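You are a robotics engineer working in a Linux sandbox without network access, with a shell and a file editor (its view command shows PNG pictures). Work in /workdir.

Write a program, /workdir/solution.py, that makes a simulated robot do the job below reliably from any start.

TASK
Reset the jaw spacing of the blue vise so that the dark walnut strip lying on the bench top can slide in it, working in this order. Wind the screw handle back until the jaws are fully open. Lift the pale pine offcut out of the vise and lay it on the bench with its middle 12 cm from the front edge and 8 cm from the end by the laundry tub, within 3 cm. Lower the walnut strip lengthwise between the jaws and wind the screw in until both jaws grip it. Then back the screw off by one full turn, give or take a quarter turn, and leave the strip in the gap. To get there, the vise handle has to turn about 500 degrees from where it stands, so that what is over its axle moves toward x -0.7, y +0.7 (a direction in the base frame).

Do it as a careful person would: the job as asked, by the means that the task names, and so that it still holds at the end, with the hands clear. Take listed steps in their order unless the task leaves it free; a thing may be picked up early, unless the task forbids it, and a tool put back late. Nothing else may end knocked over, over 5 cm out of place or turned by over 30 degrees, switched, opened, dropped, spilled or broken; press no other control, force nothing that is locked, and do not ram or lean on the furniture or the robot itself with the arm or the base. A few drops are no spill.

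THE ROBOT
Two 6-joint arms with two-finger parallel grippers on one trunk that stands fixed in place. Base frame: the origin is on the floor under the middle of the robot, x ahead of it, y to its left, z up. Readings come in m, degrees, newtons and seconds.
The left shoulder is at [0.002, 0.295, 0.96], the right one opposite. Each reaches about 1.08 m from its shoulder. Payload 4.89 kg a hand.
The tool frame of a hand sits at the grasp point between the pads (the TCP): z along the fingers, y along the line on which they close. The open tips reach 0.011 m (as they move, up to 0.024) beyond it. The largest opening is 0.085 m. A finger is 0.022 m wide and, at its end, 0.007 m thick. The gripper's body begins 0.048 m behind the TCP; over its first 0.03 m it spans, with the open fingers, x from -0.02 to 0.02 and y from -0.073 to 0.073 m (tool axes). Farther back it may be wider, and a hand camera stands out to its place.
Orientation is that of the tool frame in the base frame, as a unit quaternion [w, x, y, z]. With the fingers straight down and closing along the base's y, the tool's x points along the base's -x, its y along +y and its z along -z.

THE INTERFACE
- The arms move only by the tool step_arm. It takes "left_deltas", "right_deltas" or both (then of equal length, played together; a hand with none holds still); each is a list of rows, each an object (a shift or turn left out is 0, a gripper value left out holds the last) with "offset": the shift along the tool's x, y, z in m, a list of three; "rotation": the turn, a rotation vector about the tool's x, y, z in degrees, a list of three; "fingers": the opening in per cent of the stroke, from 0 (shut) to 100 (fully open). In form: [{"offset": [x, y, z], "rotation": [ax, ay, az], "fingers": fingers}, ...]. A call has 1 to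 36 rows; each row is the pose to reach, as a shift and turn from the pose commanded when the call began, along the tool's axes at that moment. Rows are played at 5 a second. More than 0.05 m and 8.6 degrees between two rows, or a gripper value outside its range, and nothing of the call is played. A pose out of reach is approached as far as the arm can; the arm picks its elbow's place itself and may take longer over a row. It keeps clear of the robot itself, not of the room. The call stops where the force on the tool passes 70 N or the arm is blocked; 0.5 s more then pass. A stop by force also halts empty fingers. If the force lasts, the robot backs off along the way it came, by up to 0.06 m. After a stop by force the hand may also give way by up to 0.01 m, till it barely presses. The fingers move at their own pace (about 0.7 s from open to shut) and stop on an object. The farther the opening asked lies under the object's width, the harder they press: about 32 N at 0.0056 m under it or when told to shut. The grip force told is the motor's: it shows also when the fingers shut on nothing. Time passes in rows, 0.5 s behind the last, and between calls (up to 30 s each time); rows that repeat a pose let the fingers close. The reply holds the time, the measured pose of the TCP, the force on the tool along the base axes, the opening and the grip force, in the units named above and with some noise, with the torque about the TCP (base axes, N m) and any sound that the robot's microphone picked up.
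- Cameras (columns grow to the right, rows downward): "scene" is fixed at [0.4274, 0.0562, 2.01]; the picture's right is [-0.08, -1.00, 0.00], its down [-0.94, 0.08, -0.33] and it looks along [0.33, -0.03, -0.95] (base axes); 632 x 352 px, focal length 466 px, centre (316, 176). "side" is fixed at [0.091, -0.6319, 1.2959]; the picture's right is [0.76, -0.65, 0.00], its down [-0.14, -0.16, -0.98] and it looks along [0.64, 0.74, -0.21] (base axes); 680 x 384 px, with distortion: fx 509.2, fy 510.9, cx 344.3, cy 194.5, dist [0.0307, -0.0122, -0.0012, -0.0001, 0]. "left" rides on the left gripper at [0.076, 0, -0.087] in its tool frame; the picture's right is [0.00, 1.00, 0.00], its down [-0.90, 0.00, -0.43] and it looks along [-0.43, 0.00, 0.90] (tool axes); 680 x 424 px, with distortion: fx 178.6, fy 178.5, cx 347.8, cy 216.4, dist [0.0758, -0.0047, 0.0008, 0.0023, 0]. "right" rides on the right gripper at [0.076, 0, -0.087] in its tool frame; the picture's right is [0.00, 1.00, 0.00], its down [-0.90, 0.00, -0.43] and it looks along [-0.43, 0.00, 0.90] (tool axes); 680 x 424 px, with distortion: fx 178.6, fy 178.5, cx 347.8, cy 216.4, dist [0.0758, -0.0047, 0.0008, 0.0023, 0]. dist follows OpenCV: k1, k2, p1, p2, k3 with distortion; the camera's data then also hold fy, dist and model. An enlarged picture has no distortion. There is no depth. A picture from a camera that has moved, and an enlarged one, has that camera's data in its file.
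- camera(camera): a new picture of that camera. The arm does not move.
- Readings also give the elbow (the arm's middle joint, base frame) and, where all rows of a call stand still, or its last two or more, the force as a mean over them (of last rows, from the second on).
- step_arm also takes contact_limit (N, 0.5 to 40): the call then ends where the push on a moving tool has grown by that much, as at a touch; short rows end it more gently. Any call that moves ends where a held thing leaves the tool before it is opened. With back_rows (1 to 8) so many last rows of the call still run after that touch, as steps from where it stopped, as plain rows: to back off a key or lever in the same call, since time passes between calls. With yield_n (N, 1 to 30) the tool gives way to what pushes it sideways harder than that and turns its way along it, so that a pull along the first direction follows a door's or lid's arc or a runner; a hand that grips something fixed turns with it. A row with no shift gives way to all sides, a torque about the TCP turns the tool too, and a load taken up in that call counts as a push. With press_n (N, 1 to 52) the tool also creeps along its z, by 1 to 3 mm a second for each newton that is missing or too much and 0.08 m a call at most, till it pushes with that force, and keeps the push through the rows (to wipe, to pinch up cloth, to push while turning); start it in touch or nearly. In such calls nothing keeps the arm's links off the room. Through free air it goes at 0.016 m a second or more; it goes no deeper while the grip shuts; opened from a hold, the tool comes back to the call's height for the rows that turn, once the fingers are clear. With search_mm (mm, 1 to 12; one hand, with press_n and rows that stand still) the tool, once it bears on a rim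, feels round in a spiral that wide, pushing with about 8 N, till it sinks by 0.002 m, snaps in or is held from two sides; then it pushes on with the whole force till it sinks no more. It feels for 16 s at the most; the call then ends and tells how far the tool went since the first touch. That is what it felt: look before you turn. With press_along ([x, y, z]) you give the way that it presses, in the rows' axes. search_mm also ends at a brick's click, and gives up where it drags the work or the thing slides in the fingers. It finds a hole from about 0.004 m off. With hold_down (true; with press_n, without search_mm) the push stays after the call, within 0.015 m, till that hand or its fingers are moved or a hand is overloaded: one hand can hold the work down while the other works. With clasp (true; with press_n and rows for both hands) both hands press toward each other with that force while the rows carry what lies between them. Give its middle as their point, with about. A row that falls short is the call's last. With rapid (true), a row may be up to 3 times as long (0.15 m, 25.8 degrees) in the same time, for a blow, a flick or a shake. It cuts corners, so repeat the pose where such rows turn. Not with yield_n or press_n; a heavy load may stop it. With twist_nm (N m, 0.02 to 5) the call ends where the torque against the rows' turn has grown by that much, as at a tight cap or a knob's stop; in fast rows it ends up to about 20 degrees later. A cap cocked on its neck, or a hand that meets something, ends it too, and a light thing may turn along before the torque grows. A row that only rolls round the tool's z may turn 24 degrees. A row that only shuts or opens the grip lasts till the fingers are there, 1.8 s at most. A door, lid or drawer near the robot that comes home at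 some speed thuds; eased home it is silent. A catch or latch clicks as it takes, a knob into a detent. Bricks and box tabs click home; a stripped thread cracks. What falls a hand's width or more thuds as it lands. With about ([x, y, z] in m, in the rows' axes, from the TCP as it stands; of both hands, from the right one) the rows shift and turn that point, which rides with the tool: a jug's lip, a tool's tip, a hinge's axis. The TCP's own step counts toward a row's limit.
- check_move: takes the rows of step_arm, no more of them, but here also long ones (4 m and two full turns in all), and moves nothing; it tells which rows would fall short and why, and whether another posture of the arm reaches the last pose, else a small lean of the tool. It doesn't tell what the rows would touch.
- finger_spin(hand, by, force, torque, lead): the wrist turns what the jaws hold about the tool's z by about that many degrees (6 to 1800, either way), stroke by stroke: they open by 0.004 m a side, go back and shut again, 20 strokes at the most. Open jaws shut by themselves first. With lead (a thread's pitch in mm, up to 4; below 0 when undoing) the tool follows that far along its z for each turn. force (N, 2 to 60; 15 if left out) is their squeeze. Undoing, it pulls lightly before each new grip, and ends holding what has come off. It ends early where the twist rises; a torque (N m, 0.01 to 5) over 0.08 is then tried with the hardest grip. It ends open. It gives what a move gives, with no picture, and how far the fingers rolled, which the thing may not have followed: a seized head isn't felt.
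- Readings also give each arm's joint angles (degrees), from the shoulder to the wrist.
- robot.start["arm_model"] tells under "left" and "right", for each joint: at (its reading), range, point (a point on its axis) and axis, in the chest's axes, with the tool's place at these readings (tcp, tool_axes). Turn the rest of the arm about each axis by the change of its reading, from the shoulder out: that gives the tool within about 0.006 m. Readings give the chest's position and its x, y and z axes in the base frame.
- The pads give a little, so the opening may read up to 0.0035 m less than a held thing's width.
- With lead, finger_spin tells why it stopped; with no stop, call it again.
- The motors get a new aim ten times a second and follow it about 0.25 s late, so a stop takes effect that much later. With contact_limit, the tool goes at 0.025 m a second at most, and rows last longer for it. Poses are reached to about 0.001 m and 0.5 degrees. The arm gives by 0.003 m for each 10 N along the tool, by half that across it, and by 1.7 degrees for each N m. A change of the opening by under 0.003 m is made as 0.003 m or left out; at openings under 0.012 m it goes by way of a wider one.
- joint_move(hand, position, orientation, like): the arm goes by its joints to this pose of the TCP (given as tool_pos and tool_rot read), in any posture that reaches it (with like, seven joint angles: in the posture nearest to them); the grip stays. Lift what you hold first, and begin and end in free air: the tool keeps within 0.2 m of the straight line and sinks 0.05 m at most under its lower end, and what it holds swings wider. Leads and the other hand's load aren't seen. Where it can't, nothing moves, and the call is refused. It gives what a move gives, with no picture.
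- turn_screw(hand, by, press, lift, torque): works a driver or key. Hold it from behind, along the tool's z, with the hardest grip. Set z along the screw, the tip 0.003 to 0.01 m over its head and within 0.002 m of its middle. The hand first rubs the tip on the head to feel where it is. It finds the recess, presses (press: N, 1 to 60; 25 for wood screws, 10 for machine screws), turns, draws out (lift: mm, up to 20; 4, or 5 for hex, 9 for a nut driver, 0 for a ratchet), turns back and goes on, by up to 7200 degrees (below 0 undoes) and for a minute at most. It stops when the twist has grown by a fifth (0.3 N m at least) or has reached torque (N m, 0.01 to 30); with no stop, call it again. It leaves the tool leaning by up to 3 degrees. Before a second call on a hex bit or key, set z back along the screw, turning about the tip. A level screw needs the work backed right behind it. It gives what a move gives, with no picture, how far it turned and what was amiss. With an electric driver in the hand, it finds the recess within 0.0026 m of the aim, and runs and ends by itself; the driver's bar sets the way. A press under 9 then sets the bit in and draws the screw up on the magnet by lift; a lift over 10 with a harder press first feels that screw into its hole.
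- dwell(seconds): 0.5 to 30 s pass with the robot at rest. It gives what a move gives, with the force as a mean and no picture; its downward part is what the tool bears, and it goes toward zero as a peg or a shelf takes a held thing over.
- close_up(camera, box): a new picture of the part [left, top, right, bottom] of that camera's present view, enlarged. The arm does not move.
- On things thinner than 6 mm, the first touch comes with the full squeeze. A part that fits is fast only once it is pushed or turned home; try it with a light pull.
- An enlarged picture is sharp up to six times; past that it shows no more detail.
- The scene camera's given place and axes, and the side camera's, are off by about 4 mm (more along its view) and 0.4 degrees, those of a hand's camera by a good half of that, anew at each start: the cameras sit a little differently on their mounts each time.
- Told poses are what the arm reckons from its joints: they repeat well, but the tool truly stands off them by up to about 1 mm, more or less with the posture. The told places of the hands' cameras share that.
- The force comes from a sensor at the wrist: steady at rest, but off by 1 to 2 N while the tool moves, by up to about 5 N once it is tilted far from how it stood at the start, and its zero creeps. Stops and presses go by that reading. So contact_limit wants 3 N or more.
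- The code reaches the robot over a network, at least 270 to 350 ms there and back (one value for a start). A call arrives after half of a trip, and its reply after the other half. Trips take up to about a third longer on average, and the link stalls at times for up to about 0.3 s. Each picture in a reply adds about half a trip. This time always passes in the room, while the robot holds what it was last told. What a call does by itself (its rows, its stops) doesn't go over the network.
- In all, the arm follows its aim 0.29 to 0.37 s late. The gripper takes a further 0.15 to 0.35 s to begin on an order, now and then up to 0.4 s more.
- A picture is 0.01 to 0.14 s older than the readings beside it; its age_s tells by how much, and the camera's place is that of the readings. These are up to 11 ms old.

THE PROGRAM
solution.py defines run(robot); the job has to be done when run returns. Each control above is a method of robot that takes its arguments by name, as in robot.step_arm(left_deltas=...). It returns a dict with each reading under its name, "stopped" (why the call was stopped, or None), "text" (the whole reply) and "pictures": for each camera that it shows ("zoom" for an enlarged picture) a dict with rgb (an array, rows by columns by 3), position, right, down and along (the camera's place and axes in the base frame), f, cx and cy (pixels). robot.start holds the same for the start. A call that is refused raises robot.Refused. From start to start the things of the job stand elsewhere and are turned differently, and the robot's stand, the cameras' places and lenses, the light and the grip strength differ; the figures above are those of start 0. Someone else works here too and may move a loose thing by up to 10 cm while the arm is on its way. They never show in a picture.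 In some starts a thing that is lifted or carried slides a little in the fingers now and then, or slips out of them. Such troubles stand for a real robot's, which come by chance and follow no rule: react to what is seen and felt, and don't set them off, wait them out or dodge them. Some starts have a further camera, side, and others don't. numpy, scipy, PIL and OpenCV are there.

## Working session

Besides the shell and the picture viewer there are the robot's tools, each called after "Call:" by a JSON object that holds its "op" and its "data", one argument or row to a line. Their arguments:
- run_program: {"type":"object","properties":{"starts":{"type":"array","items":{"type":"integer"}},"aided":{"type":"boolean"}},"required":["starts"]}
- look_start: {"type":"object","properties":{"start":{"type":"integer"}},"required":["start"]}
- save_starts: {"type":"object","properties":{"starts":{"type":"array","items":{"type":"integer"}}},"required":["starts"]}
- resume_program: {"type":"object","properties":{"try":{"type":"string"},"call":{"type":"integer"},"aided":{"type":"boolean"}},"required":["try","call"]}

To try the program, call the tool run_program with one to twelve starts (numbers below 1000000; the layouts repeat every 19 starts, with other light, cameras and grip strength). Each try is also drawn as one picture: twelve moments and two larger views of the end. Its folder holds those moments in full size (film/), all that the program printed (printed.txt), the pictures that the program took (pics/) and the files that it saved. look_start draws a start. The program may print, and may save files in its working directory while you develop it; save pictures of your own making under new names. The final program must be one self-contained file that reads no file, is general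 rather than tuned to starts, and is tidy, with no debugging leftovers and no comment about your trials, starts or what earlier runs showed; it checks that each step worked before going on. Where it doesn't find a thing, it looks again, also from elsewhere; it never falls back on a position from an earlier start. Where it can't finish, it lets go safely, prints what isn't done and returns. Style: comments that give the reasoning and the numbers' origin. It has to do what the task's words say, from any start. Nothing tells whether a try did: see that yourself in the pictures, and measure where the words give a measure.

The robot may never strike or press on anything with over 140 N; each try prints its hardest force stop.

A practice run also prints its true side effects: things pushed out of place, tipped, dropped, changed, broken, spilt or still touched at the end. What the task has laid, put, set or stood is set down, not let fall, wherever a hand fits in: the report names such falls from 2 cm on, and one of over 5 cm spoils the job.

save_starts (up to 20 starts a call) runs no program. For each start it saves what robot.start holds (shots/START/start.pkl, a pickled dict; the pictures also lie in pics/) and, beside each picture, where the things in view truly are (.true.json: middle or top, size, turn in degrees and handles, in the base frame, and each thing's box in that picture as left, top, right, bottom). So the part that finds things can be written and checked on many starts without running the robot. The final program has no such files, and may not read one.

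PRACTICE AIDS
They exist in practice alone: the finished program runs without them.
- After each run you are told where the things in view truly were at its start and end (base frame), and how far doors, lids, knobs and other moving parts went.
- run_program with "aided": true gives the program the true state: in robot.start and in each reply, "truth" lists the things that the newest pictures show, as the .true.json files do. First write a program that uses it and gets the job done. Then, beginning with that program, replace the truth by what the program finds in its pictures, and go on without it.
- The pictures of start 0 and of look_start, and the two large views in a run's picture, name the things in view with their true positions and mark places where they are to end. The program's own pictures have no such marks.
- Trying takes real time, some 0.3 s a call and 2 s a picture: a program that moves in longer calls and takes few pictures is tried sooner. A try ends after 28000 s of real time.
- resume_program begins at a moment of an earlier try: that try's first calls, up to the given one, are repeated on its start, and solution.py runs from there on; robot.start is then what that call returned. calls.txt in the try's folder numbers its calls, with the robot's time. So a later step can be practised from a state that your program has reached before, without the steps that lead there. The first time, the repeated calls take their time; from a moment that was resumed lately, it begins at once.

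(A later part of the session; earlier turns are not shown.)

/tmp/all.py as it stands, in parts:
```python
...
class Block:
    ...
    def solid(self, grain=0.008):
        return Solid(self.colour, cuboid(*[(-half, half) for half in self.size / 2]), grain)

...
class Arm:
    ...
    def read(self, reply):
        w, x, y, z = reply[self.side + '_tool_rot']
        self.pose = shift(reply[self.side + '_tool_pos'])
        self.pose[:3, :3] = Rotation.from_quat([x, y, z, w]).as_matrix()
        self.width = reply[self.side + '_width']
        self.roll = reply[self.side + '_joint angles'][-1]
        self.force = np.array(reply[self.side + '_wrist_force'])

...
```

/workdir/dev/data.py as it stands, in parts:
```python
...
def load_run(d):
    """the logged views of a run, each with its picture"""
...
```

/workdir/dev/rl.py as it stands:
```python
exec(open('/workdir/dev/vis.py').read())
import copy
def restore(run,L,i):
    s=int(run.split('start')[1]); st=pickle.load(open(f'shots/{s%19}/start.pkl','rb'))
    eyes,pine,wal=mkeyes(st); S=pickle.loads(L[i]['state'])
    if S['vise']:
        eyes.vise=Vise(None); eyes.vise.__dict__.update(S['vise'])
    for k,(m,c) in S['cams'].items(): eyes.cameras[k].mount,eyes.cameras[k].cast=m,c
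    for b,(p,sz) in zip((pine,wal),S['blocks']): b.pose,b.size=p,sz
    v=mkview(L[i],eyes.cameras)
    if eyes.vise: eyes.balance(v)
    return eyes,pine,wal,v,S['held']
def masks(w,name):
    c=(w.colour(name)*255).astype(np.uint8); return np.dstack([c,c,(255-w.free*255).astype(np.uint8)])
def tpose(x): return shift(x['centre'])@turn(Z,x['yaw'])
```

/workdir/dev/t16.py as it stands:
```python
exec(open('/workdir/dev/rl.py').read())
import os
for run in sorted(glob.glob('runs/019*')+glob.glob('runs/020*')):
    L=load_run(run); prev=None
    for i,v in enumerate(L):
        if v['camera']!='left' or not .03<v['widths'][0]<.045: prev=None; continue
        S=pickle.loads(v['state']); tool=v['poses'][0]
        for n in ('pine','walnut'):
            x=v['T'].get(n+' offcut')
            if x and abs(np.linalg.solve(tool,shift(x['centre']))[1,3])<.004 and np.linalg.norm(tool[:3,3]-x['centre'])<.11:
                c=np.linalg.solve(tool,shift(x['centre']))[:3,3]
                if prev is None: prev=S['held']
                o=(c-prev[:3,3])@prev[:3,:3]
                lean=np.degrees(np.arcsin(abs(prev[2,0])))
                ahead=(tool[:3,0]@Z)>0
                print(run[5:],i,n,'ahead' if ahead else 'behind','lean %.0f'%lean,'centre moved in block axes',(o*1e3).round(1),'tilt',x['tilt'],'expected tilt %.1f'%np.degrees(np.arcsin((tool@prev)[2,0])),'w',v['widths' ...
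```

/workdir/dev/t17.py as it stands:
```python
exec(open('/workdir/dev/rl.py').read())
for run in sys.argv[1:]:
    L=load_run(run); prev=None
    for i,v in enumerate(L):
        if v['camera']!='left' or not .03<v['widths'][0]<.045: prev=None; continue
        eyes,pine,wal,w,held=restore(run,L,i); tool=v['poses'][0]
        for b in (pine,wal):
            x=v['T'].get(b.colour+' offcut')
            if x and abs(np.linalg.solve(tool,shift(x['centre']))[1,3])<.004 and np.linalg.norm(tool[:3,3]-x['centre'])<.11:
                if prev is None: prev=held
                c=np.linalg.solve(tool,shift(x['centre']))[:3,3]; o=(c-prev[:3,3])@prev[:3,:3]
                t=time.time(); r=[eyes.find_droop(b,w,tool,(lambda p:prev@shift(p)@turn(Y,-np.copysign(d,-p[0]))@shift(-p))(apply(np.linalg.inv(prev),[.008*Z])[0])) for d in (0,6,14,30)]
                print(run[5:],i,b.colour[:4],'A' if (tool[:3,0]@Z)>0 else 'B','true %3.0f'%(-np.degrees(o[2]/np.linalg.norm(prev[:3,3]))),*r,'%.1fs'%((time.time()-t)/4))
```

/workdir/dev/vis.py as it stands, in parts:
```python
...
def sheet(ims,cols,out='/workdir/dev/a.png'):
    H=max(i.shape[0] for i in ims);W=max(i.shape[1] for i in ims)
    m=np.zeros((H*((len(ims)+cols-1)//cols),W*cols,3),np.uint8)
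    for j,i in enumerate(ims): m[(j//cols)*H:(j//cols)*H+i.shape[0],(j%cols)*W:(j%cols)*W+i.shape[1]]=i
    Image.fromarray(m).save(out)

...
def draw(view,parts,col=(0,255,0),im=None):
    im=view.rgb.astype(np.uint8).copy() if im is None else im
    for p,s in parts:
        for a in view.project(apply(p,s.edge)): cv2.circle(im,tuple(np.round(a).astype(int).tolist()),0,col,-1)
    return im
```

Call:
{"op": "run_program", "data": {
  "starts": [7,10,11,12,13,15],
  "aided": true
}}

```text
start 7: the program ran to its end; ended at 397 s after 155 calls; force stops 0; side effects: none; picture: runs/022_start7/film.png
truly, at the start (base frame, m): vise handle middle [0.813, -0.161, 0.96], turned to 499.8 degrees (shut 0.0, open 2820.0); pine offcut middle [0.887, -0.103, 1.03], turned 135.0 degrees; machine bench front top [1.86, -0.969, 0.9], turned 135.0 degrees; walnut offcut middle [1.029, 0.118, 0.919], turned -43.0 degrees
truly, at the end (base frame, m): vise handle middle [0.817, -0.171, 0.985], turned to 265.7 degrees (shut 0.0, open 2820.0); pine offcut middle [0.827, 0.078, 0.93], turned 74.0 degrees; machine bench front top [1.86, -0.969, 0.9], turned 135.0 degrees; walnut offcut middle [0.883, -0.108, 1.019], turned -45.0 degrees; vise jaws top [0.884, -0.106, 1.0], turned -45.0 degrees
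truly, parts that move: vise handle turns from 0 (shut) to 2820 (open) degrees: 499.8 at the start, -0 to 624.9 on the way, 265.7 at the end; vise jaw slides from 0 (shut) to 47 (open) mm: 8.3 at the start, -0 to 10.4 on the way, 4.4 at the end; second caliper slider slides from 0 (shut) to 130 (open) mm: -0 at the start, -0 to -0 on the way, -0 at the end; third adjustable wrench jaw slides from 0 (shut) to 27 (open) mm: 0 at the start, 0 to 0 on the way, 0 at the end; air filter fan turns from 0 (shut) to 360 (open) degrees: -0 at the start, -0 to -0 on the way, -0 at the end
d; the commanded pose now lies on the row's line, as far along as the tool got
 lower True [  0.6  -0.2   0.8] [ -0.2  -0.0  -0.1]
 put True
   [13] find pine (-0.171 0.066 -0.040 h-60.8 p-0.0) ERR [ -0.8  -1.5  -1.4] [ -0.0  -0.0   0.1] tilt 0 [[0, -0.04, 0.83]] 0.6s
   [13] find walnut (-0.057 0.238 -0.051 h1.6 p0.0) ERR [ -1.8   0.1  -1.4] [  0.0   0.0  -0.5] tilt 0 [[0, -0.051, 0.92]] 0.5s
== seat_walnut
   [14] find pine (-0.171 0.066 -0.040 h-60.8 p-0.0) ERR [ -0.1  -1.2  -1.4] [ -0.0  -0.0   0.1] tilt 0 [[0, -0.04, 0.82]] 0.6s
   [14] find walnut (-0.057 0.238 -0.051 h1.6 p-0.0) ERR [ -1.1   0.1  -1.4] [  0.0  -0.0  -0.5] tilt 0 [[0, -0.051, 0.93]] 0.5s
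   [15] find walnut (-0.056 0.237 -0.051 h2.2 p0.0) ERR [ -0.6  -0.7  -1.4] [  0.0   0.0   0.1] tilt 0 [[0, -0.051, 0.95]] 0.5s
   [16] find walnut (-0.056 0.237 -0.051 h2.1 p-0.0) ERR [ -0.7  -0.6  -1.4] [ -0.0  -0.0  -0.0] tilt 0 [[0, -0.051, 0.97]] 0.5s
 pick walnut True width 0.0381 grip [-86.0   1.0  10.0] [-177.1   0.7 -31.2]
   [17] droop walnut 0 (-0.090 0.217 0.133 h2.3 p0.3) ERR [ -1.4   0.5  -1.4] [ -0.1   0.3   0.1] tilt 0 [["droop", [84.0, 81.0, 54.0, 26.0, 12.0, 6.0, 3.0, 2.0, 9.0, 2.0, 0.0, 0.0, 0.0]]] 0.6s
   [18] droop walnut 0 (0.000 -0.024 0.133 h0.3 p-0.2) ERR [ -1.7  -0.5  -2.1] [  0.3  -0.2   0.2] tilt 0 [["droop", [85.0, 56.0, 35.0, 26.0, 9.0, 2.0, 0.0, 0.0, 9.0, 1.0, 0.0, 0.0, 0.0]]] 0.6s
 carry (0.000 -0.025 0.049 h0.0 p-0.0) 1.2s
 lower True [  0.3  -0.5  -0.2] [  0.0  -0.8  -0.2]
 put True
   [19] find pine (-0.171 0.066 -0.040 h-60.8 p-0.0) ERR [ -0.3  -1.2  -1.4] [ -0.0  -0.0   0.1] tilt 0 [[0, -0.04, 0.83]] 0.6s
   [19] find walnut (0.001 -0.026 0.049 h0.5 p0.0) ERR [ -0.7  -0.3  -1.4] [ -0.0   0.0   0.3] tilt 0 [[0, 0.049, 0.8]] 0.5s
== clamp
 take True width 0.0168 force [0.1 0.  2.5]
   stop right stopped in row 4 (right hand): the force on the tool changed by as much as was asked; the commanded pose now lies on the row's line, as far along as the tool got
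   blocked? True -264.9
 wind blocked uvz 0.6991 0.5733 0.9686 h -0.14 gap 38.9 ang -264.9
== back_off
 take True width 0.0165 force [-2.4  1.4  1.9]
 wind there uvz 0.6991 0.5733 0.9686 h -0.14 gap 44.8 ang 94.1
 knob True 94.1
== review
== stand_down
   [23] find pine (-0.170 0.068 -0.040 h-60.9 p0.0) ERR [ -2.0   0.4  -1.4] [  0.0   0.0  -0.1] tilt 0 [[0, -0.04, 0.98]] 0.7s
   [23] find walnut (0.002 -0.026 0.049 h-0.2 p0.0) ERR [ -0.1  -0.6  -1.4] [  0.0   0.0  -0.3] tilt 0 [[0, 0.049, 0.94]] 0.4s
== stand_down

start 10: the program ran to its end; ended at 459 s after 183 calls; force stops 0; side effects: none; picture: runs/022_start10/film.png
truly, at the start (base frame, m): vise handle middle [0.813, -0.161, 0.96], turned to 499.8 degrees (shut 0.0, open 2820.0); pine offcut middle [0.887, -0.103, 1.03], turned 135.0 degrees; machine bench front top [1.86, -0.969, 0.9], turned 135.0 degrees; walnut offcut middle [1.081, 0.197, 0.919], turned 18.0 degrees
truly, at the end (base frame, m): vise handle middle [0.817, -0.171, 0.985], turned to 265.5 degrees (shut 0.0, open 2820.0); pine offcut middle [0.827, 0.076, 0.93], turned 75.0 degrees; machine bench front top [1.86, -0.969, 0.9], turned 135.0 degrees; walnut offcut middle [0.885, -0.109, 1.019], turned -45.0 degrees; vise jaws top [0.884, -0.106, 1.0], turned -45.0 degrees
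truly, parts that move: vise handle turns from 0 (shut) to 2820 (open) degrees: 499.8 at the start, 0 to 624.6 on the way, 265.5 at the end; vise jaw slides from 0 (shut) to 47 (open) mm: 8.3 at the start, 0 to 10.4 on the way, 4.4 at the end; second caliper slider slides from 0 (shut) to 130 (open) mm: -0 at the start, -0 to -0 on the way, -0 at the end; third adjustable wrench jaw slides from 0 (shut) to 27 (open) mm: 0 at the start, 0 to 0 on the way, 0 at the end; air filter fan turns from 0 (shut) to 360 (open) degrees: -0 at the start, -0 to -0 on the way, -0 at the end; air filter speed dial turns from 0 (shut) to 120 (open) degrees: -0 at the start, -0 to -0 on the way, -0 at the end
 as far along as the tool got
 lower False [  0.6  -0.1  26.8] [  0.1  -0.0  -0.1]
   [21] droop walnut None (0.000 -0.021 0.131 h0.0 p0.5) ERR [ -2.1  -0.6  24.5] [  0.3   0.5  -0.2] tilt 1 [["droop", [16.0, 9.0, 39.0, 3.0, 4.0, 0.0, 4.0, 0.0, 0.0, 4.0, 15.0, 18.0, 14.0]]] 0.5s
   [22] droop walnut None (0.000 -0.027 0.135 h-0.1 p-0.4) ERR [ -1.6  -0.5  24.1] [ -0.3  -0.4  -0.3] tilt 0 [["droop", [24.0, 12.0, 43.0, 17.0, 4.0, 8.0, 4.0, 4.0, 4.0, 8.0, 15.0, 10.0, 14.0]]] 0.5s
 carry (-0.000 -0.028 0.049 h-0.0 p-0.0) 1.1s
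   stop left stopped in row 15 (left hand): the force on the tool changed by as much as was asked; the commanded pose now lies on the row's line, as far along as the tool got
 lower False [  0.1   0.0  26.5] [  0.0  -0.4   0.0]
 carry False 0.3s
   stop left stopped in row 3 (left hand): the force on the tool changed by as much as was asked; the commanded pose now lies on the row's line, as far along as the tool got
 let_go
 put True
   [23] find pine (-0.170 0.065 -0.040 h-60.4 p-0.0) ERR [  0.1  -0.4  -2.0] [ -0.0  -0.0  -0.7] tilt 0 [[0, -0.04, 0.94]] 0.7s
   [23] find walnut (0.002 -0.028 0.049 h-0.1 p0.0) ERR [  0.1  -1.5  -2.0] [ -0.0   0.0  -0.4] tilt 0 [[0, 0.099, 0.26], [0, 0.049, 0.8]] 1.2s
== clamp
 take True width 0.0168 force [-0.9  3.  -2.7]
   stop right stopped in row 4 (right hand): the force on the tool changed by as much as was asked; the commanded pose now lies on the row's line, as far along as the tool got
   blocked? True -264.9
 wind blocked uvz 0.7006 0.5722 0.9680 h -0.24 gap 38.8 ang -264.9
== back_off
 take True width 0.0168 force [-2.8  3.2 -2.8]
 wind there uvz 0.7006 0.5722 0.9680 h -0.24 gap 44.8 ang 93.7
 knob True 93.7
== review
== stand_down
   [27] find pine (-0.153 0.065 -0.040 h-60.0 p0.0) ERR [  8.8  14.5  -2.0] [  0.0   0.0  -0.2] tilt 0 [[0, -0.04, 0.97]] 0.7s
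   [27] find walnut (0.021 -0.025 0.049 h0.0 p-0.0) ERR [ 18.2  -1.2  -2.0] [  0.0  -0.0  -0.2] tilt 0 [[0, 0.049, 0.89]] 0.6s
   [28] find pine (-0.170 0.066 -0.040 h-60.4 p-0.0) ERR [ -0.0  -0.2  -2.0] [ -0.0  -0.0  -0.7] tilt 0 [[0, -0.04, 0.93]] 0.8s
   [28] find walnut (0.002 -0.025 0.049 h-0.0 p0.0) ERR [ -0.4  -1.7  -2.0] [ -0.0   0.0  -0.3] tilt 0 [[0, 0.049, 0.77]] 0.6s
   [29] find pine (-0.170 0.066 -0.040 h-60.4 p-0.0) ERR [ -0.0  -0.3  -2.0] [ -0.0  -0.0  -0.7] tilt 0 [[0, -0.04, 0.92]] 0.7s
   [29] find walnut (0.002 -0.025 0.049 h-0.2 p0.0) ERR [ -0.2  -1.8  -2.0] [ -0.0   0.0  -0.4] tilt 0 [[0, 0.049, 0.78]] 0.5s
== stand_down

start 11: the program ran to its end; ended at 410 s after 159 calls; force stops 0; side effects: none; picture: runs/022_start11/film.png
truly, at the start (base frame, m): vise handle middle [0.813, -0.161, 0.96], turned to 499.8 degrees (shut 0.0, open 2820.0); pine offcut middle [0.887, -0.103, 1.03], turned 135.0 degrees; machine bench front top [1.86, -0.969, 0.9], turned 135.0 degrees; walnut offcut middle [1.073, 0.207, 0.919], turned 137.0 degrees
truly, at the end (base frame, m): vise handle middle [0.817, -0.171, 0.985], turned to 264.9 degrees (shut 0.0, open 2820.0); pine offcut middle [0.827, 0.077, 0.93], turned 75.0 degrees; machine bench front top [1.86, -0.969, 0.9], turned 135.0 degrees; walnut offcut middle [0.878, -0.103, 1.019], turned 135.0 degrees; vise jaws top [0.884, -0.106, 1.0], turned -45.0 degrees
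truly, parts that move: vise handle turns from 0 (shut) to 2820 (open) degrees: 499.8 at the start, 0 to 624 on the way, 264.9 at the end; vise jaw slides from 0 (shut) to 47 (open) mm: 8.3 at the start, 0 to 10.4 on the way, 4.4 at the end; second caliper slider slides from 0 (shut) to 130 (open) mm: -0 at the start, -0 to -0 on the way, -0 at the end; third adjustable wrench jaw slides from 0 (shut) to 27 (open) mm: 0 at the start, 0 to 0 on the way, 0 at the end; air filter fan turns from 0 (shut) to 360 (open) degrees: -0 at the start, -0 to -0 on the way, -0 at the end; air filter speed dial turns from 0 (shut) to 120 (open) degrees: -0 at the start, -0 to -0 on the way, -0 at the end
ommanded pose now lies on the row's line, as far along as the tool got
 lower True [  0.4   0.4   0.9] [  0.1  -0.2   0.1]
 put True
   [13] find pine (-0.170 0.065 -0.040 h-60.0 p-0.0) ERR [ -0.5  -0.1  -1.6] [ -0.0  -0.0  -0.0] tilt 0 [[0, -0.04, 0.93]] 0.7s
   [13] find walnut (-0.090 0.332 -0.051 h2.2 p0.0) ERR [ -2.5   1.0  -1.6] [  0.0   0.0   0.2] tilt 0 [[0, -0.051, 0.94]] 0.6s
== seat_walnut
   [14] find pine (-0.170 0.065 -0.040 h-60.1 p-0.0) ERR [ -0.7   0.1  -1.6] [ -0.0  -0.0  -0.1] tilt 0 [[0, -0.04, 0.93]] 0.7s
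   [14] find walnut (-0.090 0.332 -0.051 h2.3 p0.0) ERR [ -1.9   1.6  -1.6] [  0.0   0.0   0.3] tilt 0 [[0, -0.051, 0.95]] 0.6s
   [15] find walnut (-0.088 0.332 -0.051 h2.3 p0.0) ERR [ -0.5   0.9  -1.6] [  0.0   0.0   0.3] tilt 0 [[0, -0.051, 0.97]] 0.6s
   [16] find walnut (-0.089 0.332 -0.051 h2.2 p-0.0) ERR [ -1.1   0.9  -1.6] [  0.0  -0.0   0.2] tilt 0 [[0, -0.051, 0.86]] 0.6s
 pick walnut True width 0.0379 grip [-80.0   0.9  10.0] [173.8   0.1  46.6]
   [17] droop walnut 0 (-0.113 0.314 0.133 h2.2 p0.2) ERR [ -1.8   1.2  -1.3] [  0.0   0.2   0.2] tilt 0 [["droop", [97.0, 85.0, 40.0, 18.0, 13.0, 10.0, 7.0, 11.0, 2.0, 2.0, 0.0, 0.0, 0.0]]] 0.5s
   [18] droop walnut 0 (-0.008 -0.024 0.135 h0.0 p-0.2) ERR [ -1.3   1.1  -1.6] [ -0.1  -0.2   0.0] tilt 0 [["droop", [83.0, 69.0, 36.0, 18.0, 8.0, 4.0, 11.0, 10.0, 0.0, 0.0, 0.0, 0.0, 0.0]]] 0.5s
 carry (-0.008 -0.025 0.049 h0.0 p-0.0) 1.2s
 lower True [  0.0  -0.1  -0.1] [ -0.1  -0.6  -0.0]
 put True
   [19] find pine (-0.170 0.065 -0.040 h-60.1 p-0.0) ERR [ -0.5   0.1  -1.6] [ -0.0  -0.0  -0.1] tilt 0 [[0, -0.04, 0.93]] 0.7s
   [19] find walnut (-0.007 -0.025 0.049 h0.5 p-0.0) ERR [  0.3   1.0  -1.6] [ -0.0  -0.0   0.5] tilt 0 [[0, 0.049, 0.87]] 0.6s
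== clamp
 take True width 0.0168 force [-2.8 -2.9 -3.9]
   stop right stopped in row 4 (right hand): the force on the tool changed by as much as was asked; the commanded pose now lies on the row's line, as far along as the tool got
   blocked? True -264.0
 wind blocked uvz 0.7002 0.5745 0.9684 h 0.00 gap 38.6 ang -264.0
== back_off
 take True width 0.0168 force [ 0.4 -4.4 -1. ]
 wind there uvz 0.7002 0.5745 0.9684 h 0.00 gap 44.6 ang 95.3
 knob True 95.3
== review
== stand_down
   [23] find pine (-0.169 0.067 -0.040 h-60.4 p0.0) ERR [ -1.6   2.0  -1.6] [  0.0   0.0  -0.4] tilt 0 [[0, -0.04, 0.93]] 0.9s
   [23] find walnut (-0.006 -0.025 0.049 h0.1 p0.0) ERR [  0.6   1.3  -1.6] [  0.0   0.0   0.1] tilt 0 [[0, 0.049, 0.93]] 0.4s
== stand_down

start 12: the program ran to its end; ended at 394 s after 158 calls; force stops 0; side effects: none; picture: runs/022_start12/film.png
truly, at the start (base frame, m): vise handle middle [0.813, -0.161, 0.96], turned to 499.8 degrees (shut 0.0, open 2820.0); pine offcut middle [0.887, -0.103, 1.03], turned 135.0 degrees; machine bench front top [1.86, -0.969, 0.9], turned 135.0 degrees; walnut offcut middle [1.022, 0.216, 0.919], turned 0.0 degrees
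truly, at the end (base frame, m): vise handle middle [0.817, -0.171, 0.985], turned to 264.8 degrees (shut 0.0, open 2820.0); pine offcut middle [0.827, 0.077, 0.93], turned 75.0 degrees; machine bench front top [1.86, -0.969, 0.9], turned 135.0 degrees; walnut offcut middle [0.877, -0.102, 1.019], turned -45.0 degrees; vise jaws top [0.884, -0.106, 1.0], turned -45.0 degrees
truly, parts that move: vise handle turns from 0 (shut) to 2820 (open) degrees: 499.8 at the start, -0 to 624.1 on the way, 264.8 at the end; vise jaw slides from 0 (shut) to 47 (open) mm: 8.3 at the start, -0 to 10.4 on the way, 4.4 at the end; second caliper slider slides from 0 (shut) to 130 (open) mm: -0 at the start, -0 to -0 on the way, -0 at the end; air filter fan turns from 0 (shut) to 360 (open) degrees: -0 at the start, -0 to -0 on the way, -0 at the end; third adjustable wrench jaw slides from 0 (shut) to 27 (open) mm: 0 at the start, 0 to 0 on the way, 0 at the end
, 0.11, 0.0], [90, -0.051, 0.34], [90, 0.049, 0.0], [90, 0.099, 0.0]] 1.4s
   [13] find walnut (-0.134 0.301 -0.051 h44.4 p-0.0) ERR [ -3.9   1.3  -1.7] [  0.0  -0.0  -0.4] tilt 0 [[0, -0.051, 0.9]] 0.5s
== seat_walnut
   [14] find pine (-0.173 0.066 -0.040 h-60.2 p-0.0) ERR [  0.2  -3.0  -1.7] [ -0.0  -0.0   0.0] tilt 0 [[0, -0.04, 0.61], [0, 0.06, 0.0], [0, 0.11, 0.0], [90, -0.051, 0.32], [90, 0.049, 0.0], [90, 0.099, 0.0]] 1.4s
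   [14] find walnut (-0.133 0.302 -0.051 h44.5 p0.0) ERR [ -3.2   1.2  -1.7] [  0.0   0.0  -0.3] tilt 0 [[0, -0.051, 0.9]] 0.6s
   [15] find walnut (-0.130 0.303 -0.051 h44.9 p0.0) ERR [ -0.5   0.0  -1.7] [  0.0   0.0   0.0] tilt 0 [[0, -0.051, 0.92]] 0.5s
   [16] find walnut (-0.130 0.303 -0.051 h44.9 p0.0) ERR [ -0.8  -0.0  -1.7] [  0.0   0.0   0.1] tilt 0 [[0, -0.051, 0.86]] 0.5s
 pick walnut True width 0.0380 grip [-72.0   1.6  10.0] [  0.9 160.0  -0.1]
   [17] droop walnut None (-0.135 0.299 0.134 h45.2 p-0.1) ERR [ -3.1   0.4  -1.7] [ -0.1  -0.1   0.3] tilt 0 [["droop", [49.0, 26.0, 15.0, 46.0, 39.0, 50.0, 4.0, 4.0, 0.0, 0.0, 9.0, 6.0, 5.0]]] 0.5s
   [18] droop walnut None (-0.012 -0.024 0.133 h0.2 p0.4) ERR [ -2.9   0.8  -1.8] [ -0.1   0.4   0.4] tilt 0 [["droop", [45.0, 15.0, 14.0, 38.0, 35.0, 39.0, 0.0, 0.0, 0.0, 0.0, 10.0, 5.0, 1.0]]] 0.6s
 carry (-0.012 -0.025 0.049 h0.0 p-0.0) 1.2s
 lower True [  0.3  -0.4  -0.1] [  0.0  -0.5  -0.2]
 put True
   [19] find pine (-0.173 0.065 -0.040 h-60.1 p-0.0) ERR [  0.3  -3.1  -1.7] [  0.0  -0.0   0.1] tilt 0 [[0, -0.04, 0.63], [0, 0.06, 0.0], [0, 0.11, 0.0], [90, -0.051, 0.55], [90, 0.049, 0.0], [90, 0.099, 0.0]] 1.1s
   [19] find walnut (-0.010 -0.026 0.049 h-0.9 p0.0) ERR [ -1.6  -0.2  -1.7] [ -0.0   0.0   0.2] tilt 0 [[0, 0.049, 0.8]] 0.5s
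== clamp
 take True width 0.0167 force [-3.2 -1.5 -0.2]
   stop right stopped in row 4 (right hand): the force on the tool changed by as much as was asked; the commanded pose now lies on the row's line, as far along as the tool got
   blocked? True -264.4
 wind blocked uvz 0.7009 0.5726 0.9683 h 0.19 gap 38.8 ang -264.4
== back_off
 take True width 0.0163 force [-5.5  0.4 -0.3]
 wind there uvz 0.7009 0.5726 0.9683 h 0.19 gap 44.8 ang 94.8
 knob True 94.8
== review
== stand_down
   [23] find pine (-0.169 0.067 -0.040 h-60.5 p-0.0) ERR [  1.2   1.0  -1.7] [  0.0  -0.0  -0.3] tilt 0 [[0, -0.04, 0.94]] 0.6s
   [23] find walnut (-0.007 -0.025 0.049 h-0.1 p0.0) ERR [  1.5  -0.4  -1.7] [  0.0   0.0   0.1] tilt 0 [[0, 0.049, 0.93]] 0.4s
== stand_down

start 13: the program ran to its end; ended at 386 s after 157 calls; force stops 0; side effects: none; picture: runs/022_start13/film.png
truly, at the start (base frame, m): vise handle middle [0.813, -0.161, 0.96], turned to 499.8 degrees (shut 0.0, open 2820.0); pine offcut middle [0.892, -0.108, 1.03], turned 135.0 degrees; machine bench front top [1.86, -0.969, 0.9], turned 135.0 degrees; walnut offcut middle [1.048, 0.137, 0.919], turned -65.0 degrees
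truly, at the end (base frame, m): vise handle middle [0.817, -0.171, 0.985], turned to 265.2 degrees (shut 0.0, open 2820.0); pine offcut middle [0.829, 0.077, 0.93], turned 75.0 degrees; machine bench front top [1.86, -0.969, 0.9], turned 135.0 degrees; walnut offcut middle [0.88, -0.104, 1.019], turned -45.0 degrees; vise jaws top [0.884, -0.106, 1.0], turned -45.0 degrees
truly, parts that move: vise handle turns from 0 (shut) to 2820 (open) degrees: 499.8 at the start, -0 to 624.8 on the way, 265.2 at the end; vise jaw slides from 0 (shut) to 47 (open) mm: 8.3 at the start, -0 to 10.4 on the way, 4.4 at the end; second caliper slider slides from 0 (shut) to 130 (open) mm: -0 at the start, -0 to -0 on the way, -0 at the end; third adjustable wrench jaw slides from 0 (shut) to 27 (open) mm: 0 at the start, 0 to 0 on the way, 0 at the end; air filter fan turns from 0 (shut) to 360 (open) degrees: -0 at the start, -0 to -0 on the way, -0 at the end; air filter speed dial turns from 0 (shut) to 120 (open) degrees: -0 at the start, -0 to -0 on the way, -0 at the end
 ERR [  1.2  -0.1  -1.0] [ -0.0  -0.0  -0.5] tilt 0 [[0, -0.04, 0.9]] 0.6s
   [13] find walnut (-0.054 0.266 -0.051 h-20.4 p0.0) ERR [  0.5   0.5  -1.0] [  0.0   0.0  -0.3] tilt 0 [[0, -0.051, 0.94]] 0.5s
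== seat_walnut
   [14] find pine (-0.167 0.067 -0.040 h-60.5 p-0.0) ERR [  1.1  -0.1  -1.0] [ -0.0  -0.0  -0.4] tilt 0 [[0, -0.04, 0.91]] 0.6s
   [14] find walnut (-0.054 0.266 -0.051 h-20.4 p0.0) ERR [  0.5   0.5  -1.0] [  0.0   0.0  -0.4] tilt 0 [[0, -0.051, 0.93]] 0.5s
   [15] find walnut (-0.055 0.265 -0.051 h-20.0 p-0.0) ERR [  0.6  -0.6  -1.0] [ -0.0  -0.0   0.1] tilt 0 [[0, -0.051, 0.96]] 0.5s
   [16] find walnut (-0.054 0.265 -0.051 h-20.2 p0.0) ERR [  1.0  -0.4  -1.0] [ -0.0   0.0  -0.2] tilt 0 [[0, -0.051, 0.97]] 0.5s
 pick walnut True width 0.0380 grip [-86.0   0.7  10.0] [166.1  -0.4  68.8]
   [17] droop walnut 0 (-0.079 0.249 0.133 h-20.1 p0.2) ERR [  0.8  -0.6  -0.9] [  0.0   0.2  -0.1] tilt 0 [["droop", [89.0, 66.0, 51.0, 21.0, 10.0, 4.0, 3.0, 3.0, 1.0, 0.0, 0.0, 0.0, 0.0]]] 0.5s
   [18] droop walnut 0 (-0.005 -0.024 0.135 h-0.0 p-0.1) ERR [  0.2  -0.2  -0.7] [ -0.1  -0.1  -0.0] tilt 0 [["droop", [89.0, 71.0, 49.0, 26.0, 13.0, 4.0, 4.0, 1.0, 2.0, 2.0, 0.0, 0.0, 0.0]]] 0.5s
 carry (-0.004 -0.025 0.049 h-0.0 p-0.0) 1.1s
   stop left stopped in row 19 (left hand): the force on the tool changed by as much as was asked; the commanded pose now lies on the row's line, as far along as the tool got
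 lower True [  0.3  -0.5   0.2] [  0.1  -0.7  -0.2]
 put True
   [19] find pine (-0.167 0.067 -0.040 h-60.5 p-0.0) ERR [  1.5  -0.2  -1.0] [ -0.0  -0.0  -0.5] tilt 0 [[0, -0.04, 0.85]] 0.6s
   [19] find walnut (-0.003 -0.026 0.049 h0.3 p-0.0) ERR [  0.5  -1.3  -1.0] [  0.0  -0.0   1.4] tilt 0 [[0, 0.049, 0.85]] 0.5s
== clamp
 take True width 0.0168 force [-2.7 -1.8  2.5]
   stop right stopped in row 4 (right hand): the force on the tool changed by as much as was asked; the commanded pose now lies on the row's line, as far along as the tool got
   blocked? True -264.5
 wind blocked uvz 0.6993 0.5723 0.9690 h 0.03 gap 39.0 ang -264.5
== back_off
 take True width 0.0165 force [-1.8 -1.8  1.8]
 wind there uvz 0.6993 0.5723 0.9690 h 0.03 gap 44.9 ang 94.9
 knob True 94.9
== review
== stand_down
   [23] find pine (-0.168 0.068 -0.040 h-60.7 p0.0) ERR [ -0.1  -0.0  -1.0] [  0.0   0.0  -0.7] tilt 0 [[0, -0.04, 0.95]] 0.6s
   [23] find walnut (-0.004 -0.025 0.049 h-0.7 p-0.0) ERR [ -0.4  -1.3  -1.0] [  0.0  -0.0  -0.6] tilt 0 [[0, 0.049, 0.94]] 0.4s
== stand_down

start 15: the program ran to its end; ended at 422 s after 166 calls; force stops 0; side effects: none; picture: runs/022_start15/film.png
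truly, at the start (base frame, m): vise handle middle [0.813, -0.161, 0.96], turned to 499.8 degrees (shut 0.0, open 2820.0); pine offcut middle [0.887, -0.103, 1.03], turned 135.0 degrees; machine bench front top [1.86, -0.969, 0.9], turned 135.0 degrees; walnut offcut middle [1.041, 0.161, 0.919], turned 91.0 degrees
truly, at the end (base frame, m): vise handle middle [0.817, -0.171, 0.985], turned to 265.3 degrees (shut 0.0, open 2820.0); pine offcut middle [0.83, 0.078, 0.93], turned 75.0 degrees; machine bench front top [1.86, -0.969, 0.9], turned 135.0 degrees; walnut offcut middle [0.876, -0.1, 1.019], turned 135.0 degrees; vise jaws top [0.884, -0.106, 1.0], turned -45.0 degrees
truly, parts that move: vise handle turns from 0 (shut) to 2820 (open) degrees: 499.8 at the start, 0 to 624.5 on the way, 265.3 at the end; vise jaw slides from 0 (shut) to 47 (open) mm: 8.3 at the start, 0 to 10.4 on the way, 4.4 at the end; second caliper slider slides from 0 (shut) to 130 (open) mm: -0 at the start, -0 to -0 on the way, -0 at the end; air filter fan turns from 0 (shut) to 360 (open) degrees: -0 at the start, -0 to -0 on the way, -0 at the end; third adjustable wrench jaw slides from 0 (shut) to 27 (open) mm: 0 at the start, 0 to 0 on the way, 0 at the end; air filter speed dial turns from 0 (shut) to 120 (open) degrees: -0 at the start, -0 to -0 on the way, -0 at the end
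.9 p-0.0) ERR [ -1.9   0.4   0.8] [ -0.0  -0.0   0.1] tilt 0 [[0, -0.051, 0.93]] 0.5s
   [15] find walnut (-0.079 0.276 -0.051 h-43.3 p0.0) ERR [ -0.7  -1.2   0.8] [  0.0   0.0   0.7] tilt 0 [[0, -0.051, 0.95]] 0.5s
   stop left stopped in row 8 (left hand): the force on the tool changed by as much as was asked; the commanded pose now lies on the row's line, as far along as the tool got
 draw_in
   [16] find pine (-0.169 0.068 -0.040 h-60.3 p-0.0) ERR [ -0.1  -0.2   0.8] [ -0.0  -0.0  -0.3] tilt 0 [[0, -0.04, 0.73]] 0.6s
   [16] find walnut (-0.097 0.253 -0.051 h-30.6 p0.0) ERR [ -1.6   0.6   0.8] [  0.0   0.0   0.4] tilt 0 [[0, -0.051, 0.93]] 0.5s
   [17] find walnut (-0.098 0.253 -0.051 h-30.1 p0.0) ERR [ -2.2  -0.5   0.8] [  0.0   0.0   0.9] tilt 0 [[0, -0.051, 0.89]] 0.4s
   [18] find walnut (-0.098 0.253 -0.051 h-30.3 p0.0) ERR [ -1.7  -0.2   0.8] [ -0.0   0.0   0.7] tilt 0 [[0, -0.051, 0.96]] 0.5s
 pick walnut True width 0.0380 grip [-80.0   0.7  10.0] [163.0  -0.9  76.0]
   [19] droop walnut 0 (-0.127 0.233 0.149 h-30.2 p0.3) ERR [ -1.3   0.3   0.6] [ -0.1   0.3   0.8] tilt 0 [["droop", [95.0, 57.0, 41.0, 27.0, 16.0, 8.0, 7.0, 4.0, 0.0, 0.0, 0.0, 0.0, 0.0]]] 0.5s
   [20] droop walnut 0 (-0.013 -0.025 0.135 h-0.3 p-0.2) ERR [ -2.1   0.5   0.9] [ -0.1  -0.2   0.7] tilt 0 [["droop", [80.0, 64.0, 49.0, 29.0, 12.0, 7.0, 2.0, 1.0, 0.0, 0.0, 0.0, 0.0, 0.0]]] 0.5s
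 carry (-0.012 -0.025 0.049 h-0.0 p-0.0) 1.2s
 lower True [ -0.1   0.3   0.2] [ -0.1  -0.8   0.2]
 put True
   [21] find pine (-0.169 0.068 -0.040 h-60.2 p-0.0) ERR [ -0.1  -0.1   0.8] [  0.0  -0.0  -0.2] tilt 0 [[0, -0.04, 0.71]] 0.6s
   [21] find walnut (-0.011 -0.024 0.049 h0.3 p0.0) ERR [ -0.8   0.9   0.8] [ -0.0   0.0   0.3] tilt 0 [[0, 0.049, 0.75]] 0.5s
== clamp
 take True width 0.0168 force [-0.4  6.3  0.5]
   stop right stopped in row 4 (right hand): the force on the tool changed by as much as was asked; the commanded pose now lies on the row's line, as far along as the tool got
   blocked? True -264.7
 wind blocked uvz 0.7002 0.5738 0.9708 h -0.00 gap 38.7 ang -264.7
== back_off
 take True width 0.0168 force [1.1 6.3 1.8]
 wind there uvz 0.7002 0.5738 0.9708 h -0.00 gap 44.7 ang 94.4
 knob True 94.4
== review
== stand_down
   [25] find pine (-0.168 0.069 -0.040 h-60.4 p0.0) ERR [  0.1   0.9   0.8] [  0.0   0.0  -0.4] tilt 0 [[0, -0.04, 0.98]] 0.6s
   [25] find walnut (-0.010 -0.025 0.049 h-0.8 p0.0) ERR [  0.5   0.0   0.8] [  0.0   0.0  -0.8] tilt 0 [[0, 0.049, 0.94]] 0.4s
== stand_down
```

```bash
cd /workdir; cut -c1-230 runs/022_start10/printed.txt | head -52; python dev/t17.py runs/022_start10 runs/022_start12; sed -i "s#glob.glob('runs/019\*')+glob.glob('runs/020\*')#sys.argv[1:]#" dev/t16.py; python dev/t16.py runs/022_*
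```

```text
== survey
 find_vise True [[0.74, 0.75, 0.77, 0.78, 0.79]] 2.4s
 measure 4 0.47 uvz 0.7003 0.5731 0.9661 h 0.07 gap 42.2 ang 1.5 [[0.0, 0.0, 0.0], [0.0, 0.0, 0.0], [0.0, 0.0, 0.0]] 0.4s
 knob True -139.5
 measure 8 0.72 uvz 0.7005 0.5722 0.9681 h -0.19 gap 40.8 ang -140.2 [[1.0, 1.6, 2.0], [1.2, -0.8, 1.1], [-0.4, 1.8, -3.2]] 0.7s
 knob True -140.2
 measure 8 0.72 uvz 0.7006 0.5722 0.9680 h -0.24 gap 40.9 ang -140.3 [[1.1, 1.6, 1.7], [1.2, -0.8, 1.0], [-0.4, 1.7, -3.0]] 0.9s
 bench True -0.054 -0.250 [-0.021, -0.007, 0.0]
   [7] find walnut (-0.059 0.334 -0.051 h63.0 p-0.0) ERR [ 10.2 -14.6  -2.0] [ -0.0  -0.0  -0.2] tilt 0 [[0, -0.051, 0.95]] 0.6s
 clutter 4
== open_vise
 take True width 0.0168 force [-2.4  3.1 -1.2]
   stop right stopped in row 8 (right hand): the force on the tool changed by as much as was asked; the commanded pose now lies on the row's line, as far along as the tool got
   blocked? True 362.2
 wind blocked uvz 0.7006 0.5722 0.9680 h -0.24 gap 49.2 ang 362.2
== lay_pine
   [8] find pine (-0.001 -0.028 0.060 h-0.5 p0.0) ERR [ -0.2  -1.4  -2.0] [ -0.0   0.0  -0.7] tilt 0 [[0, 0.06, 0.91]] 0.7s
   [8] find walnut (-0.076 0.332 -0.051 h63.2 p0.0) ERR [  0.9  -1.0  -2.0] [  0.0   0.0  -0.1] tilt 0 [[0, -0.051, 0.93]] 0.7s
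   [9] find pine (0.001 -0.028 0.060 h0.3 p-0.0) ERR [  1.5  -1.5  -2.0] [  0.0  -0.0   0.0] tilt 0 [[0, 0.06, 0.95]] 0.8s
   [10] find pine (0.000 -0.028 0.060 h-0.2 p-0.0) ERR [  0.9  -2.1  -2.0] [  0.0  -0.0  -0.5] tilt 0 [[0, 0.06, 0.93]] 0.8s
 pick pine True width 0.0380 grip [-90.0  -2.7   8.0] [  0.4 165.0  -0.1]
   [11] droop pine None (-0.016 -0.028 0.154 h-0.2 p0.1) ERR [ -0.5  -0.7  -2.0] [ -0.1   0.1   0.6] tilt 0 [["droop", [47.0, 41.0, 24.0, 10.0, 3.0, 0.0, 0.0, 3.0, 25.0, 0.0, 6.0, 10.0, 2.0]]] 0.7s
   [12] droop pine None (-0.169 0.065 0.005 h-60.0 p0.0) ERR [  0.1   1.2  -1.6] [  0.0   0.0  -0.2] tilt 0 [["droop", [32.0, 23.0, 16.0, 14.0, 9.0, 9.0, 0.0, 0.0, 29.0, 4.0, 11.0, 13.0, 2.0]]] 0.7s
 carry (-0.170 0.066 -0.040 h-60.0 p-0.0) 1.7s
   stop left stopped in row 10 (left hand): the force on the tool changed by as much as was asked; the commanded pose now lies on the row's line, as far along as the tool got
 lower True [ -0.3   0.6   0.4] [  0.0   0.0  -0.0]
 put True
   [13] find pine (-0.170 0.066 -0.040 h-60.4 p-0.0) ERR [  0.0  -0.2  -2.0] [ -0.0  -0.0  -0.6] tilt 0 [[0, -0.04, 0.95]] 0.7s
   [13] find walnut (-0.076 0.332 -0.051 h63.2 p0.0) ERR [  1.0  -0.9  -2.0] [  0.0   0.0  -0.0] tilt 0 [[0, -0.051, 0.93]] 0.6s
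== seat_walnut
   [14] find pine (-0.170 0.066 -0.040 h-60.4 p-0.0) ERR [  0.1  -0.1  -2.0] [ -0.0  -0.0  -0.6] tilt 0 [[0, -0.04, 0.95]] 0.7s
   [14] find walnut (-0.076 0.332 -0.051 h63.1 p0.0) ERR [  1.0  -0.9  -2.0] [  0.0   0.0  -0.2] tilt 0 [[0, -0.051, 0.93]] 0.6s
   [15] find walnut (-0.075 0.332 -0.051 h63.0 p-0.0) ERR [  1.5  -0.9  -2.0] [  0.0  -0.0  -0.2] tilt 0 [[0, -0.051, 0.96]] 0.6s
   [16] find walnut (-0.076 0.333 -0.051 h63.1 p-0.0) ERR [  1.8  -0.4  -2.0] [  0.0  -0.0  -0.1] tilt 0 [[0, -0.051, 0.94]] 0.6s
 pick walnut True width 0.0380 grip [-80.0  -0.4  10.0] [  0.3 155.0   0.1]
   [17] droop walnut None (-0.128 0.301 0.133 h63.4 p0.2) ERR [ -2.7  -0.0  25.1] [ -0.1   0.2   0.1] tilt 1 [["droop", [10.0, 12.0, 13.0, 13.0, 9.0, 0.0, 4.0, 0.0, 0.0, 21.0, 18.0, 16.0, 13.0]]] 0.5s
   [18] droop walnut None (-0.008 -0.025 0.133 h-0.0 p0.1) ERR [ -1.0  -0.5  29.4] [  0.1   0.1  -0.3] tilt 4 [["droop", [18.0, 14.0, 12.0, 33.0, 9.0, 0.0, 4.0, 8.0, 12.0, 12.0, 9.0, 9.0, 12.0]]] 0.5s
 carry (-0.008 -0.025 0.049 h-0.0 p-0.0) 1.1s
   stop left stopped in row 15 (left hand): the force on the tool changed by as much as was asked; the commanded pose now lies on the row's line, as far along as the tool got
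 lower False [  0.3   0.4  26.5] [ -0.1  -0.3  -0.0]
   [19] droop walnut None (-0.008 -0.025 0.134 h-0.1 p-0.2) ERR [ -1.7  -1.1  24.7] [ -0.0  -0.2  -0.4] tilt 0 [["droop", [23.0, 15.0, 42.0, 13.0, 9.0, 4.0, 4.0, 4.0, 0.0, 8.0, 13.0, 15.0, 16.0]]] 0.5s
   [20] droop walnut None (-0.001 -0.022 0.134 h-0.1 p-0.2) ERR [ -2.2  -1.0  24.7] [ -0.0  -0.2  -0.4] tilt 0 [["droop", [25.0, 15.0, 39.0, 7.0, 9.0, 8.0, 4.0, 8.0, 0.0, 8.0, 17.0, 13.0, 15.0]]] 0.5s
 carry (0.000 -0.022 0.049 h-0.0 p-0.0) 1.2s
   stop left stopped in row 15 (left hand): the force on the tool changed by as much as was asked; the commanded pose now lies on the row's line, as far along as the tool got
 lower False [  0.6  -0.1  26.8] [  0.1  -0.0  -0.1]
   [21] droop walnut None (0.000 -0.021 0.131 h0.0 p0.5) ERR [ -2.1  -0.6  24.5] [  0.3   0.5  -0.2] tilt 1 [["droop", [16.0, 9.0, 39.0, 3.0, 4.0, 0.0, 4.0, 0.0, 0.0, 4.0, 15.0, 18.0, 14.0]]] 0.5s
   [22] droop walnut None (0.000 -0.027 0.135 h-0.1 p-0.4) ERR [ -1.6  -0.5  24.1] [ -0.3  -0.4  -0.3] tilt 0 [["droop", [24.0, 12.0, 43.0, 17.0, 4.0, 8.0, 4.0, 4.0, 4.0, 8.0, 15.0, 10.0, 14.0]]] 0.5s
 carry (-0.000 -0.028 0.049 h-0.0 p-0.0) 1.1s
   stop left stopped in row 15 (left hand): the force on the tool changed by as much as was asked; the commanded pose now lies on the row's line, as far along as the tool got
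 lower False [  0.1   0.0  26.5] [  0.0  -0.4   0.0]
 carry False 0.3s
   stop left stopped in row 3 (left hand): the force on the tool changed by as much as was asked; the commanded pose now lies on the row's line, as far along as the tool got
022_start10 11 pine B true  -1 None 0 0 16 0.6s
022_start10 12 pine B true  -1 None 0 0 21 0.6s
022_start10 17 waln B true  18 None None None None 0.5s
022_start10 18 waln B true  21 None None None None 0.5s
022_start10 19 waln B true  17 None None None None 0.5s
022_start10 20 waln B true  17 None None None None 0.5s
022_start10 21 waln B true  17 None None None None 0.5s
022_start10 22 waln B true  17 None None None None 0.5s
022_start12 11 pine A true  -1 0 8 16 34 0.6s
022_start12 12 pine A true   0 0 8 16 34 0.6s
022_start12 17 waln B true  -1 None None None None 0.5s
022_start12 18 waln B true  -1 None 4 12 None 0.5s
022_start10 11 pine behind lean 15 centre moved in block axes [0.5 0.7 2. ] tilt 0 expected tilt -0.1 w 0.038
022_start10 12 pine behind lean 15 centre moved in block axes [-0.1 -1.2  1.6] tilt 0 expected tilt -0.0 w 0.038
022_start10 17 walnut behind lean 25 centre moved in block axes [  2.8   0.1 -25.1] tilt 1 expected tilt -0.2 w 0.038
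022_start10 18 walnut behind lean 25 centre moved in block axes [  1.1   0.5 -29.4] tilt 4 expected tilt -0.1 w 0.038
022_start10 19 walnut behind lean 25 centre moved in block axes [  1.6   1.1 -24.7] tilt 0 expected tilt 0.2 w 0.038
022_start10 20 walnut behind lean 25 centre moved in block axes [  2.1   1.  -24.7] tilt 0 expected tilt 0.2 w 0.038
022_start10 21 walnut behind lean 25 centre moved in block axes [  2.3   0.5 -24.5] tilt 1 expected tilt -0.5 w 0.038
022_start10 22 walnut behind lean 25 centre moved in block axes [  1.4   0.6 -24.1] tilt 0 expected tilt 0.4 w 0.038
022_start11 11 pine behind lean 15 centre moved in block axes [ 1.2 -2.3  1.6] tilt 0 expected tilt -0.1 w 0.0379
022_start11 12 pine behind lean 15 centre moved in block axes [ 1.8 -0.4  0.8] tilt 0 expected tilt 0.3 w 0.0379
022_start11 17 walnut ahead lean 30 centre moved in block axes [ 1.8 -1.2  1.3] tilt 0 expected tilt -0.2 w 0.0379
022_start11 18 walnut ahead lean 30 centre moved in block axes [ 1.3 -1.1  1.6] tilt 0 expected tilt 0.2 w 0.0379
022_start12 11 pine ahead lean 15 centre moved in block axes [ 1.7 -0.5  2. ] tilt 0 expected tilt -0.1 w 0.038
022_start12 12 pine ahead lean 15 centre moved in block axes [ 1.1 -0.2 -0.1] tilt 0 expected tilt 0.3 w 0.038
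022_start12 17 walnut behind lean 20 centre moved in block axes [ 3.1 -0.4  1.7] tilt 0 expected tilt 0.1 w 0.038
022_start12 18 walnut behind lean 20 centre moved in block axes [ 2.9 -0.9  1.8] tilt 0 expected tilt -0.4 w 0.038
022_start13 11 pine ahead lean 15 centre moved in block axes [-0.8 -0.   0.5] tilt 1 expected tilt -0.4 w 0.038
022_start13 12 pine ahead lean 15 centre moved in block axes [-1.2 -0.7  0.2] tilt 1 expected tilt 0.2 w 0.038
022_start13 17 walnut ahead lean 45 centre moved in block axes [-0.8  0.6  0.9] tilt 0 expected tilt -0.2 w 0.038
022_start13 18 walnut ahead lean 45 centre moved in block axes [-0.2  0.2  0.7] tilt 0 expected tilt 0.1 w 0.038
022_start15 11 pine behind lean 15 centre moved in block axes [ 1.2 -0.9 -0.8] tilt 0 expected tilt -0.0 w 0.038
022_start15 12 pine behind lean 15 centre moved in block axes [ 1.1 -0.5 -0.6] tilt 0 expected tilt -0.2 w 0.038
022_start15 19 walnut ahead lean 50 centre moved in block axes [ 1.3 -0.3 -0.6] tilt 0 expected tilt -0.3 w 0.038
022_start15 20 walnut ahead lean 50 centre moved in block axes [ 2.1 -0.5 -0.9] tilt 0 expected tilt 0.2 w 0.038
022_start7 11 pine ahead lean 15 centre moved in block axes [ 1.2 -0.8  1.7] tilt 0 expected tilt -0.5 w 0.0381
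022_start7 12 pine ahead lean 15 centre moved in block axes [ 0.7 -1.   0.9] tilt 1 expected tilt 0.2 w 0.0381
022_start7 17 walnut ahead lean 20 centre moved in block axes [ 1.4 -0.5  1.4] tilt 0 expected tilt -0.3 w 0.0381
022_start7 18 walnut ahead lean 20 centre moved in block axes [1.7 0.5 2.1] tilt 0 expected tilt 0.2 w 0.0381
```

```bash
cd /workdir; cat > dev/t15.py <<'E'
exec(open('/workdir/dev/rl.py').read())
ims=[]
for run,i,k in (('runs/022_start10',11,0),('runs/022_start10',12,0),('runs/022_start10',17,1),('runs/022_start10',18,1),('runs/022_start12',17,1),('runs/022_start12',18,1)):
    L=load_run(run); v=L[i]; eyes,pine,wal,w,held=restore(run,L,i); b=(pine,wal)[k]
    im=draw(w,[(v['poses'][0]@held,b.solid())]); 
    ims+=[a[:,140:560] for a in (im,masks(w,b.colour))]
sheet(ims,4)
E
python dev/t15.py
```

```text
(no output)
```

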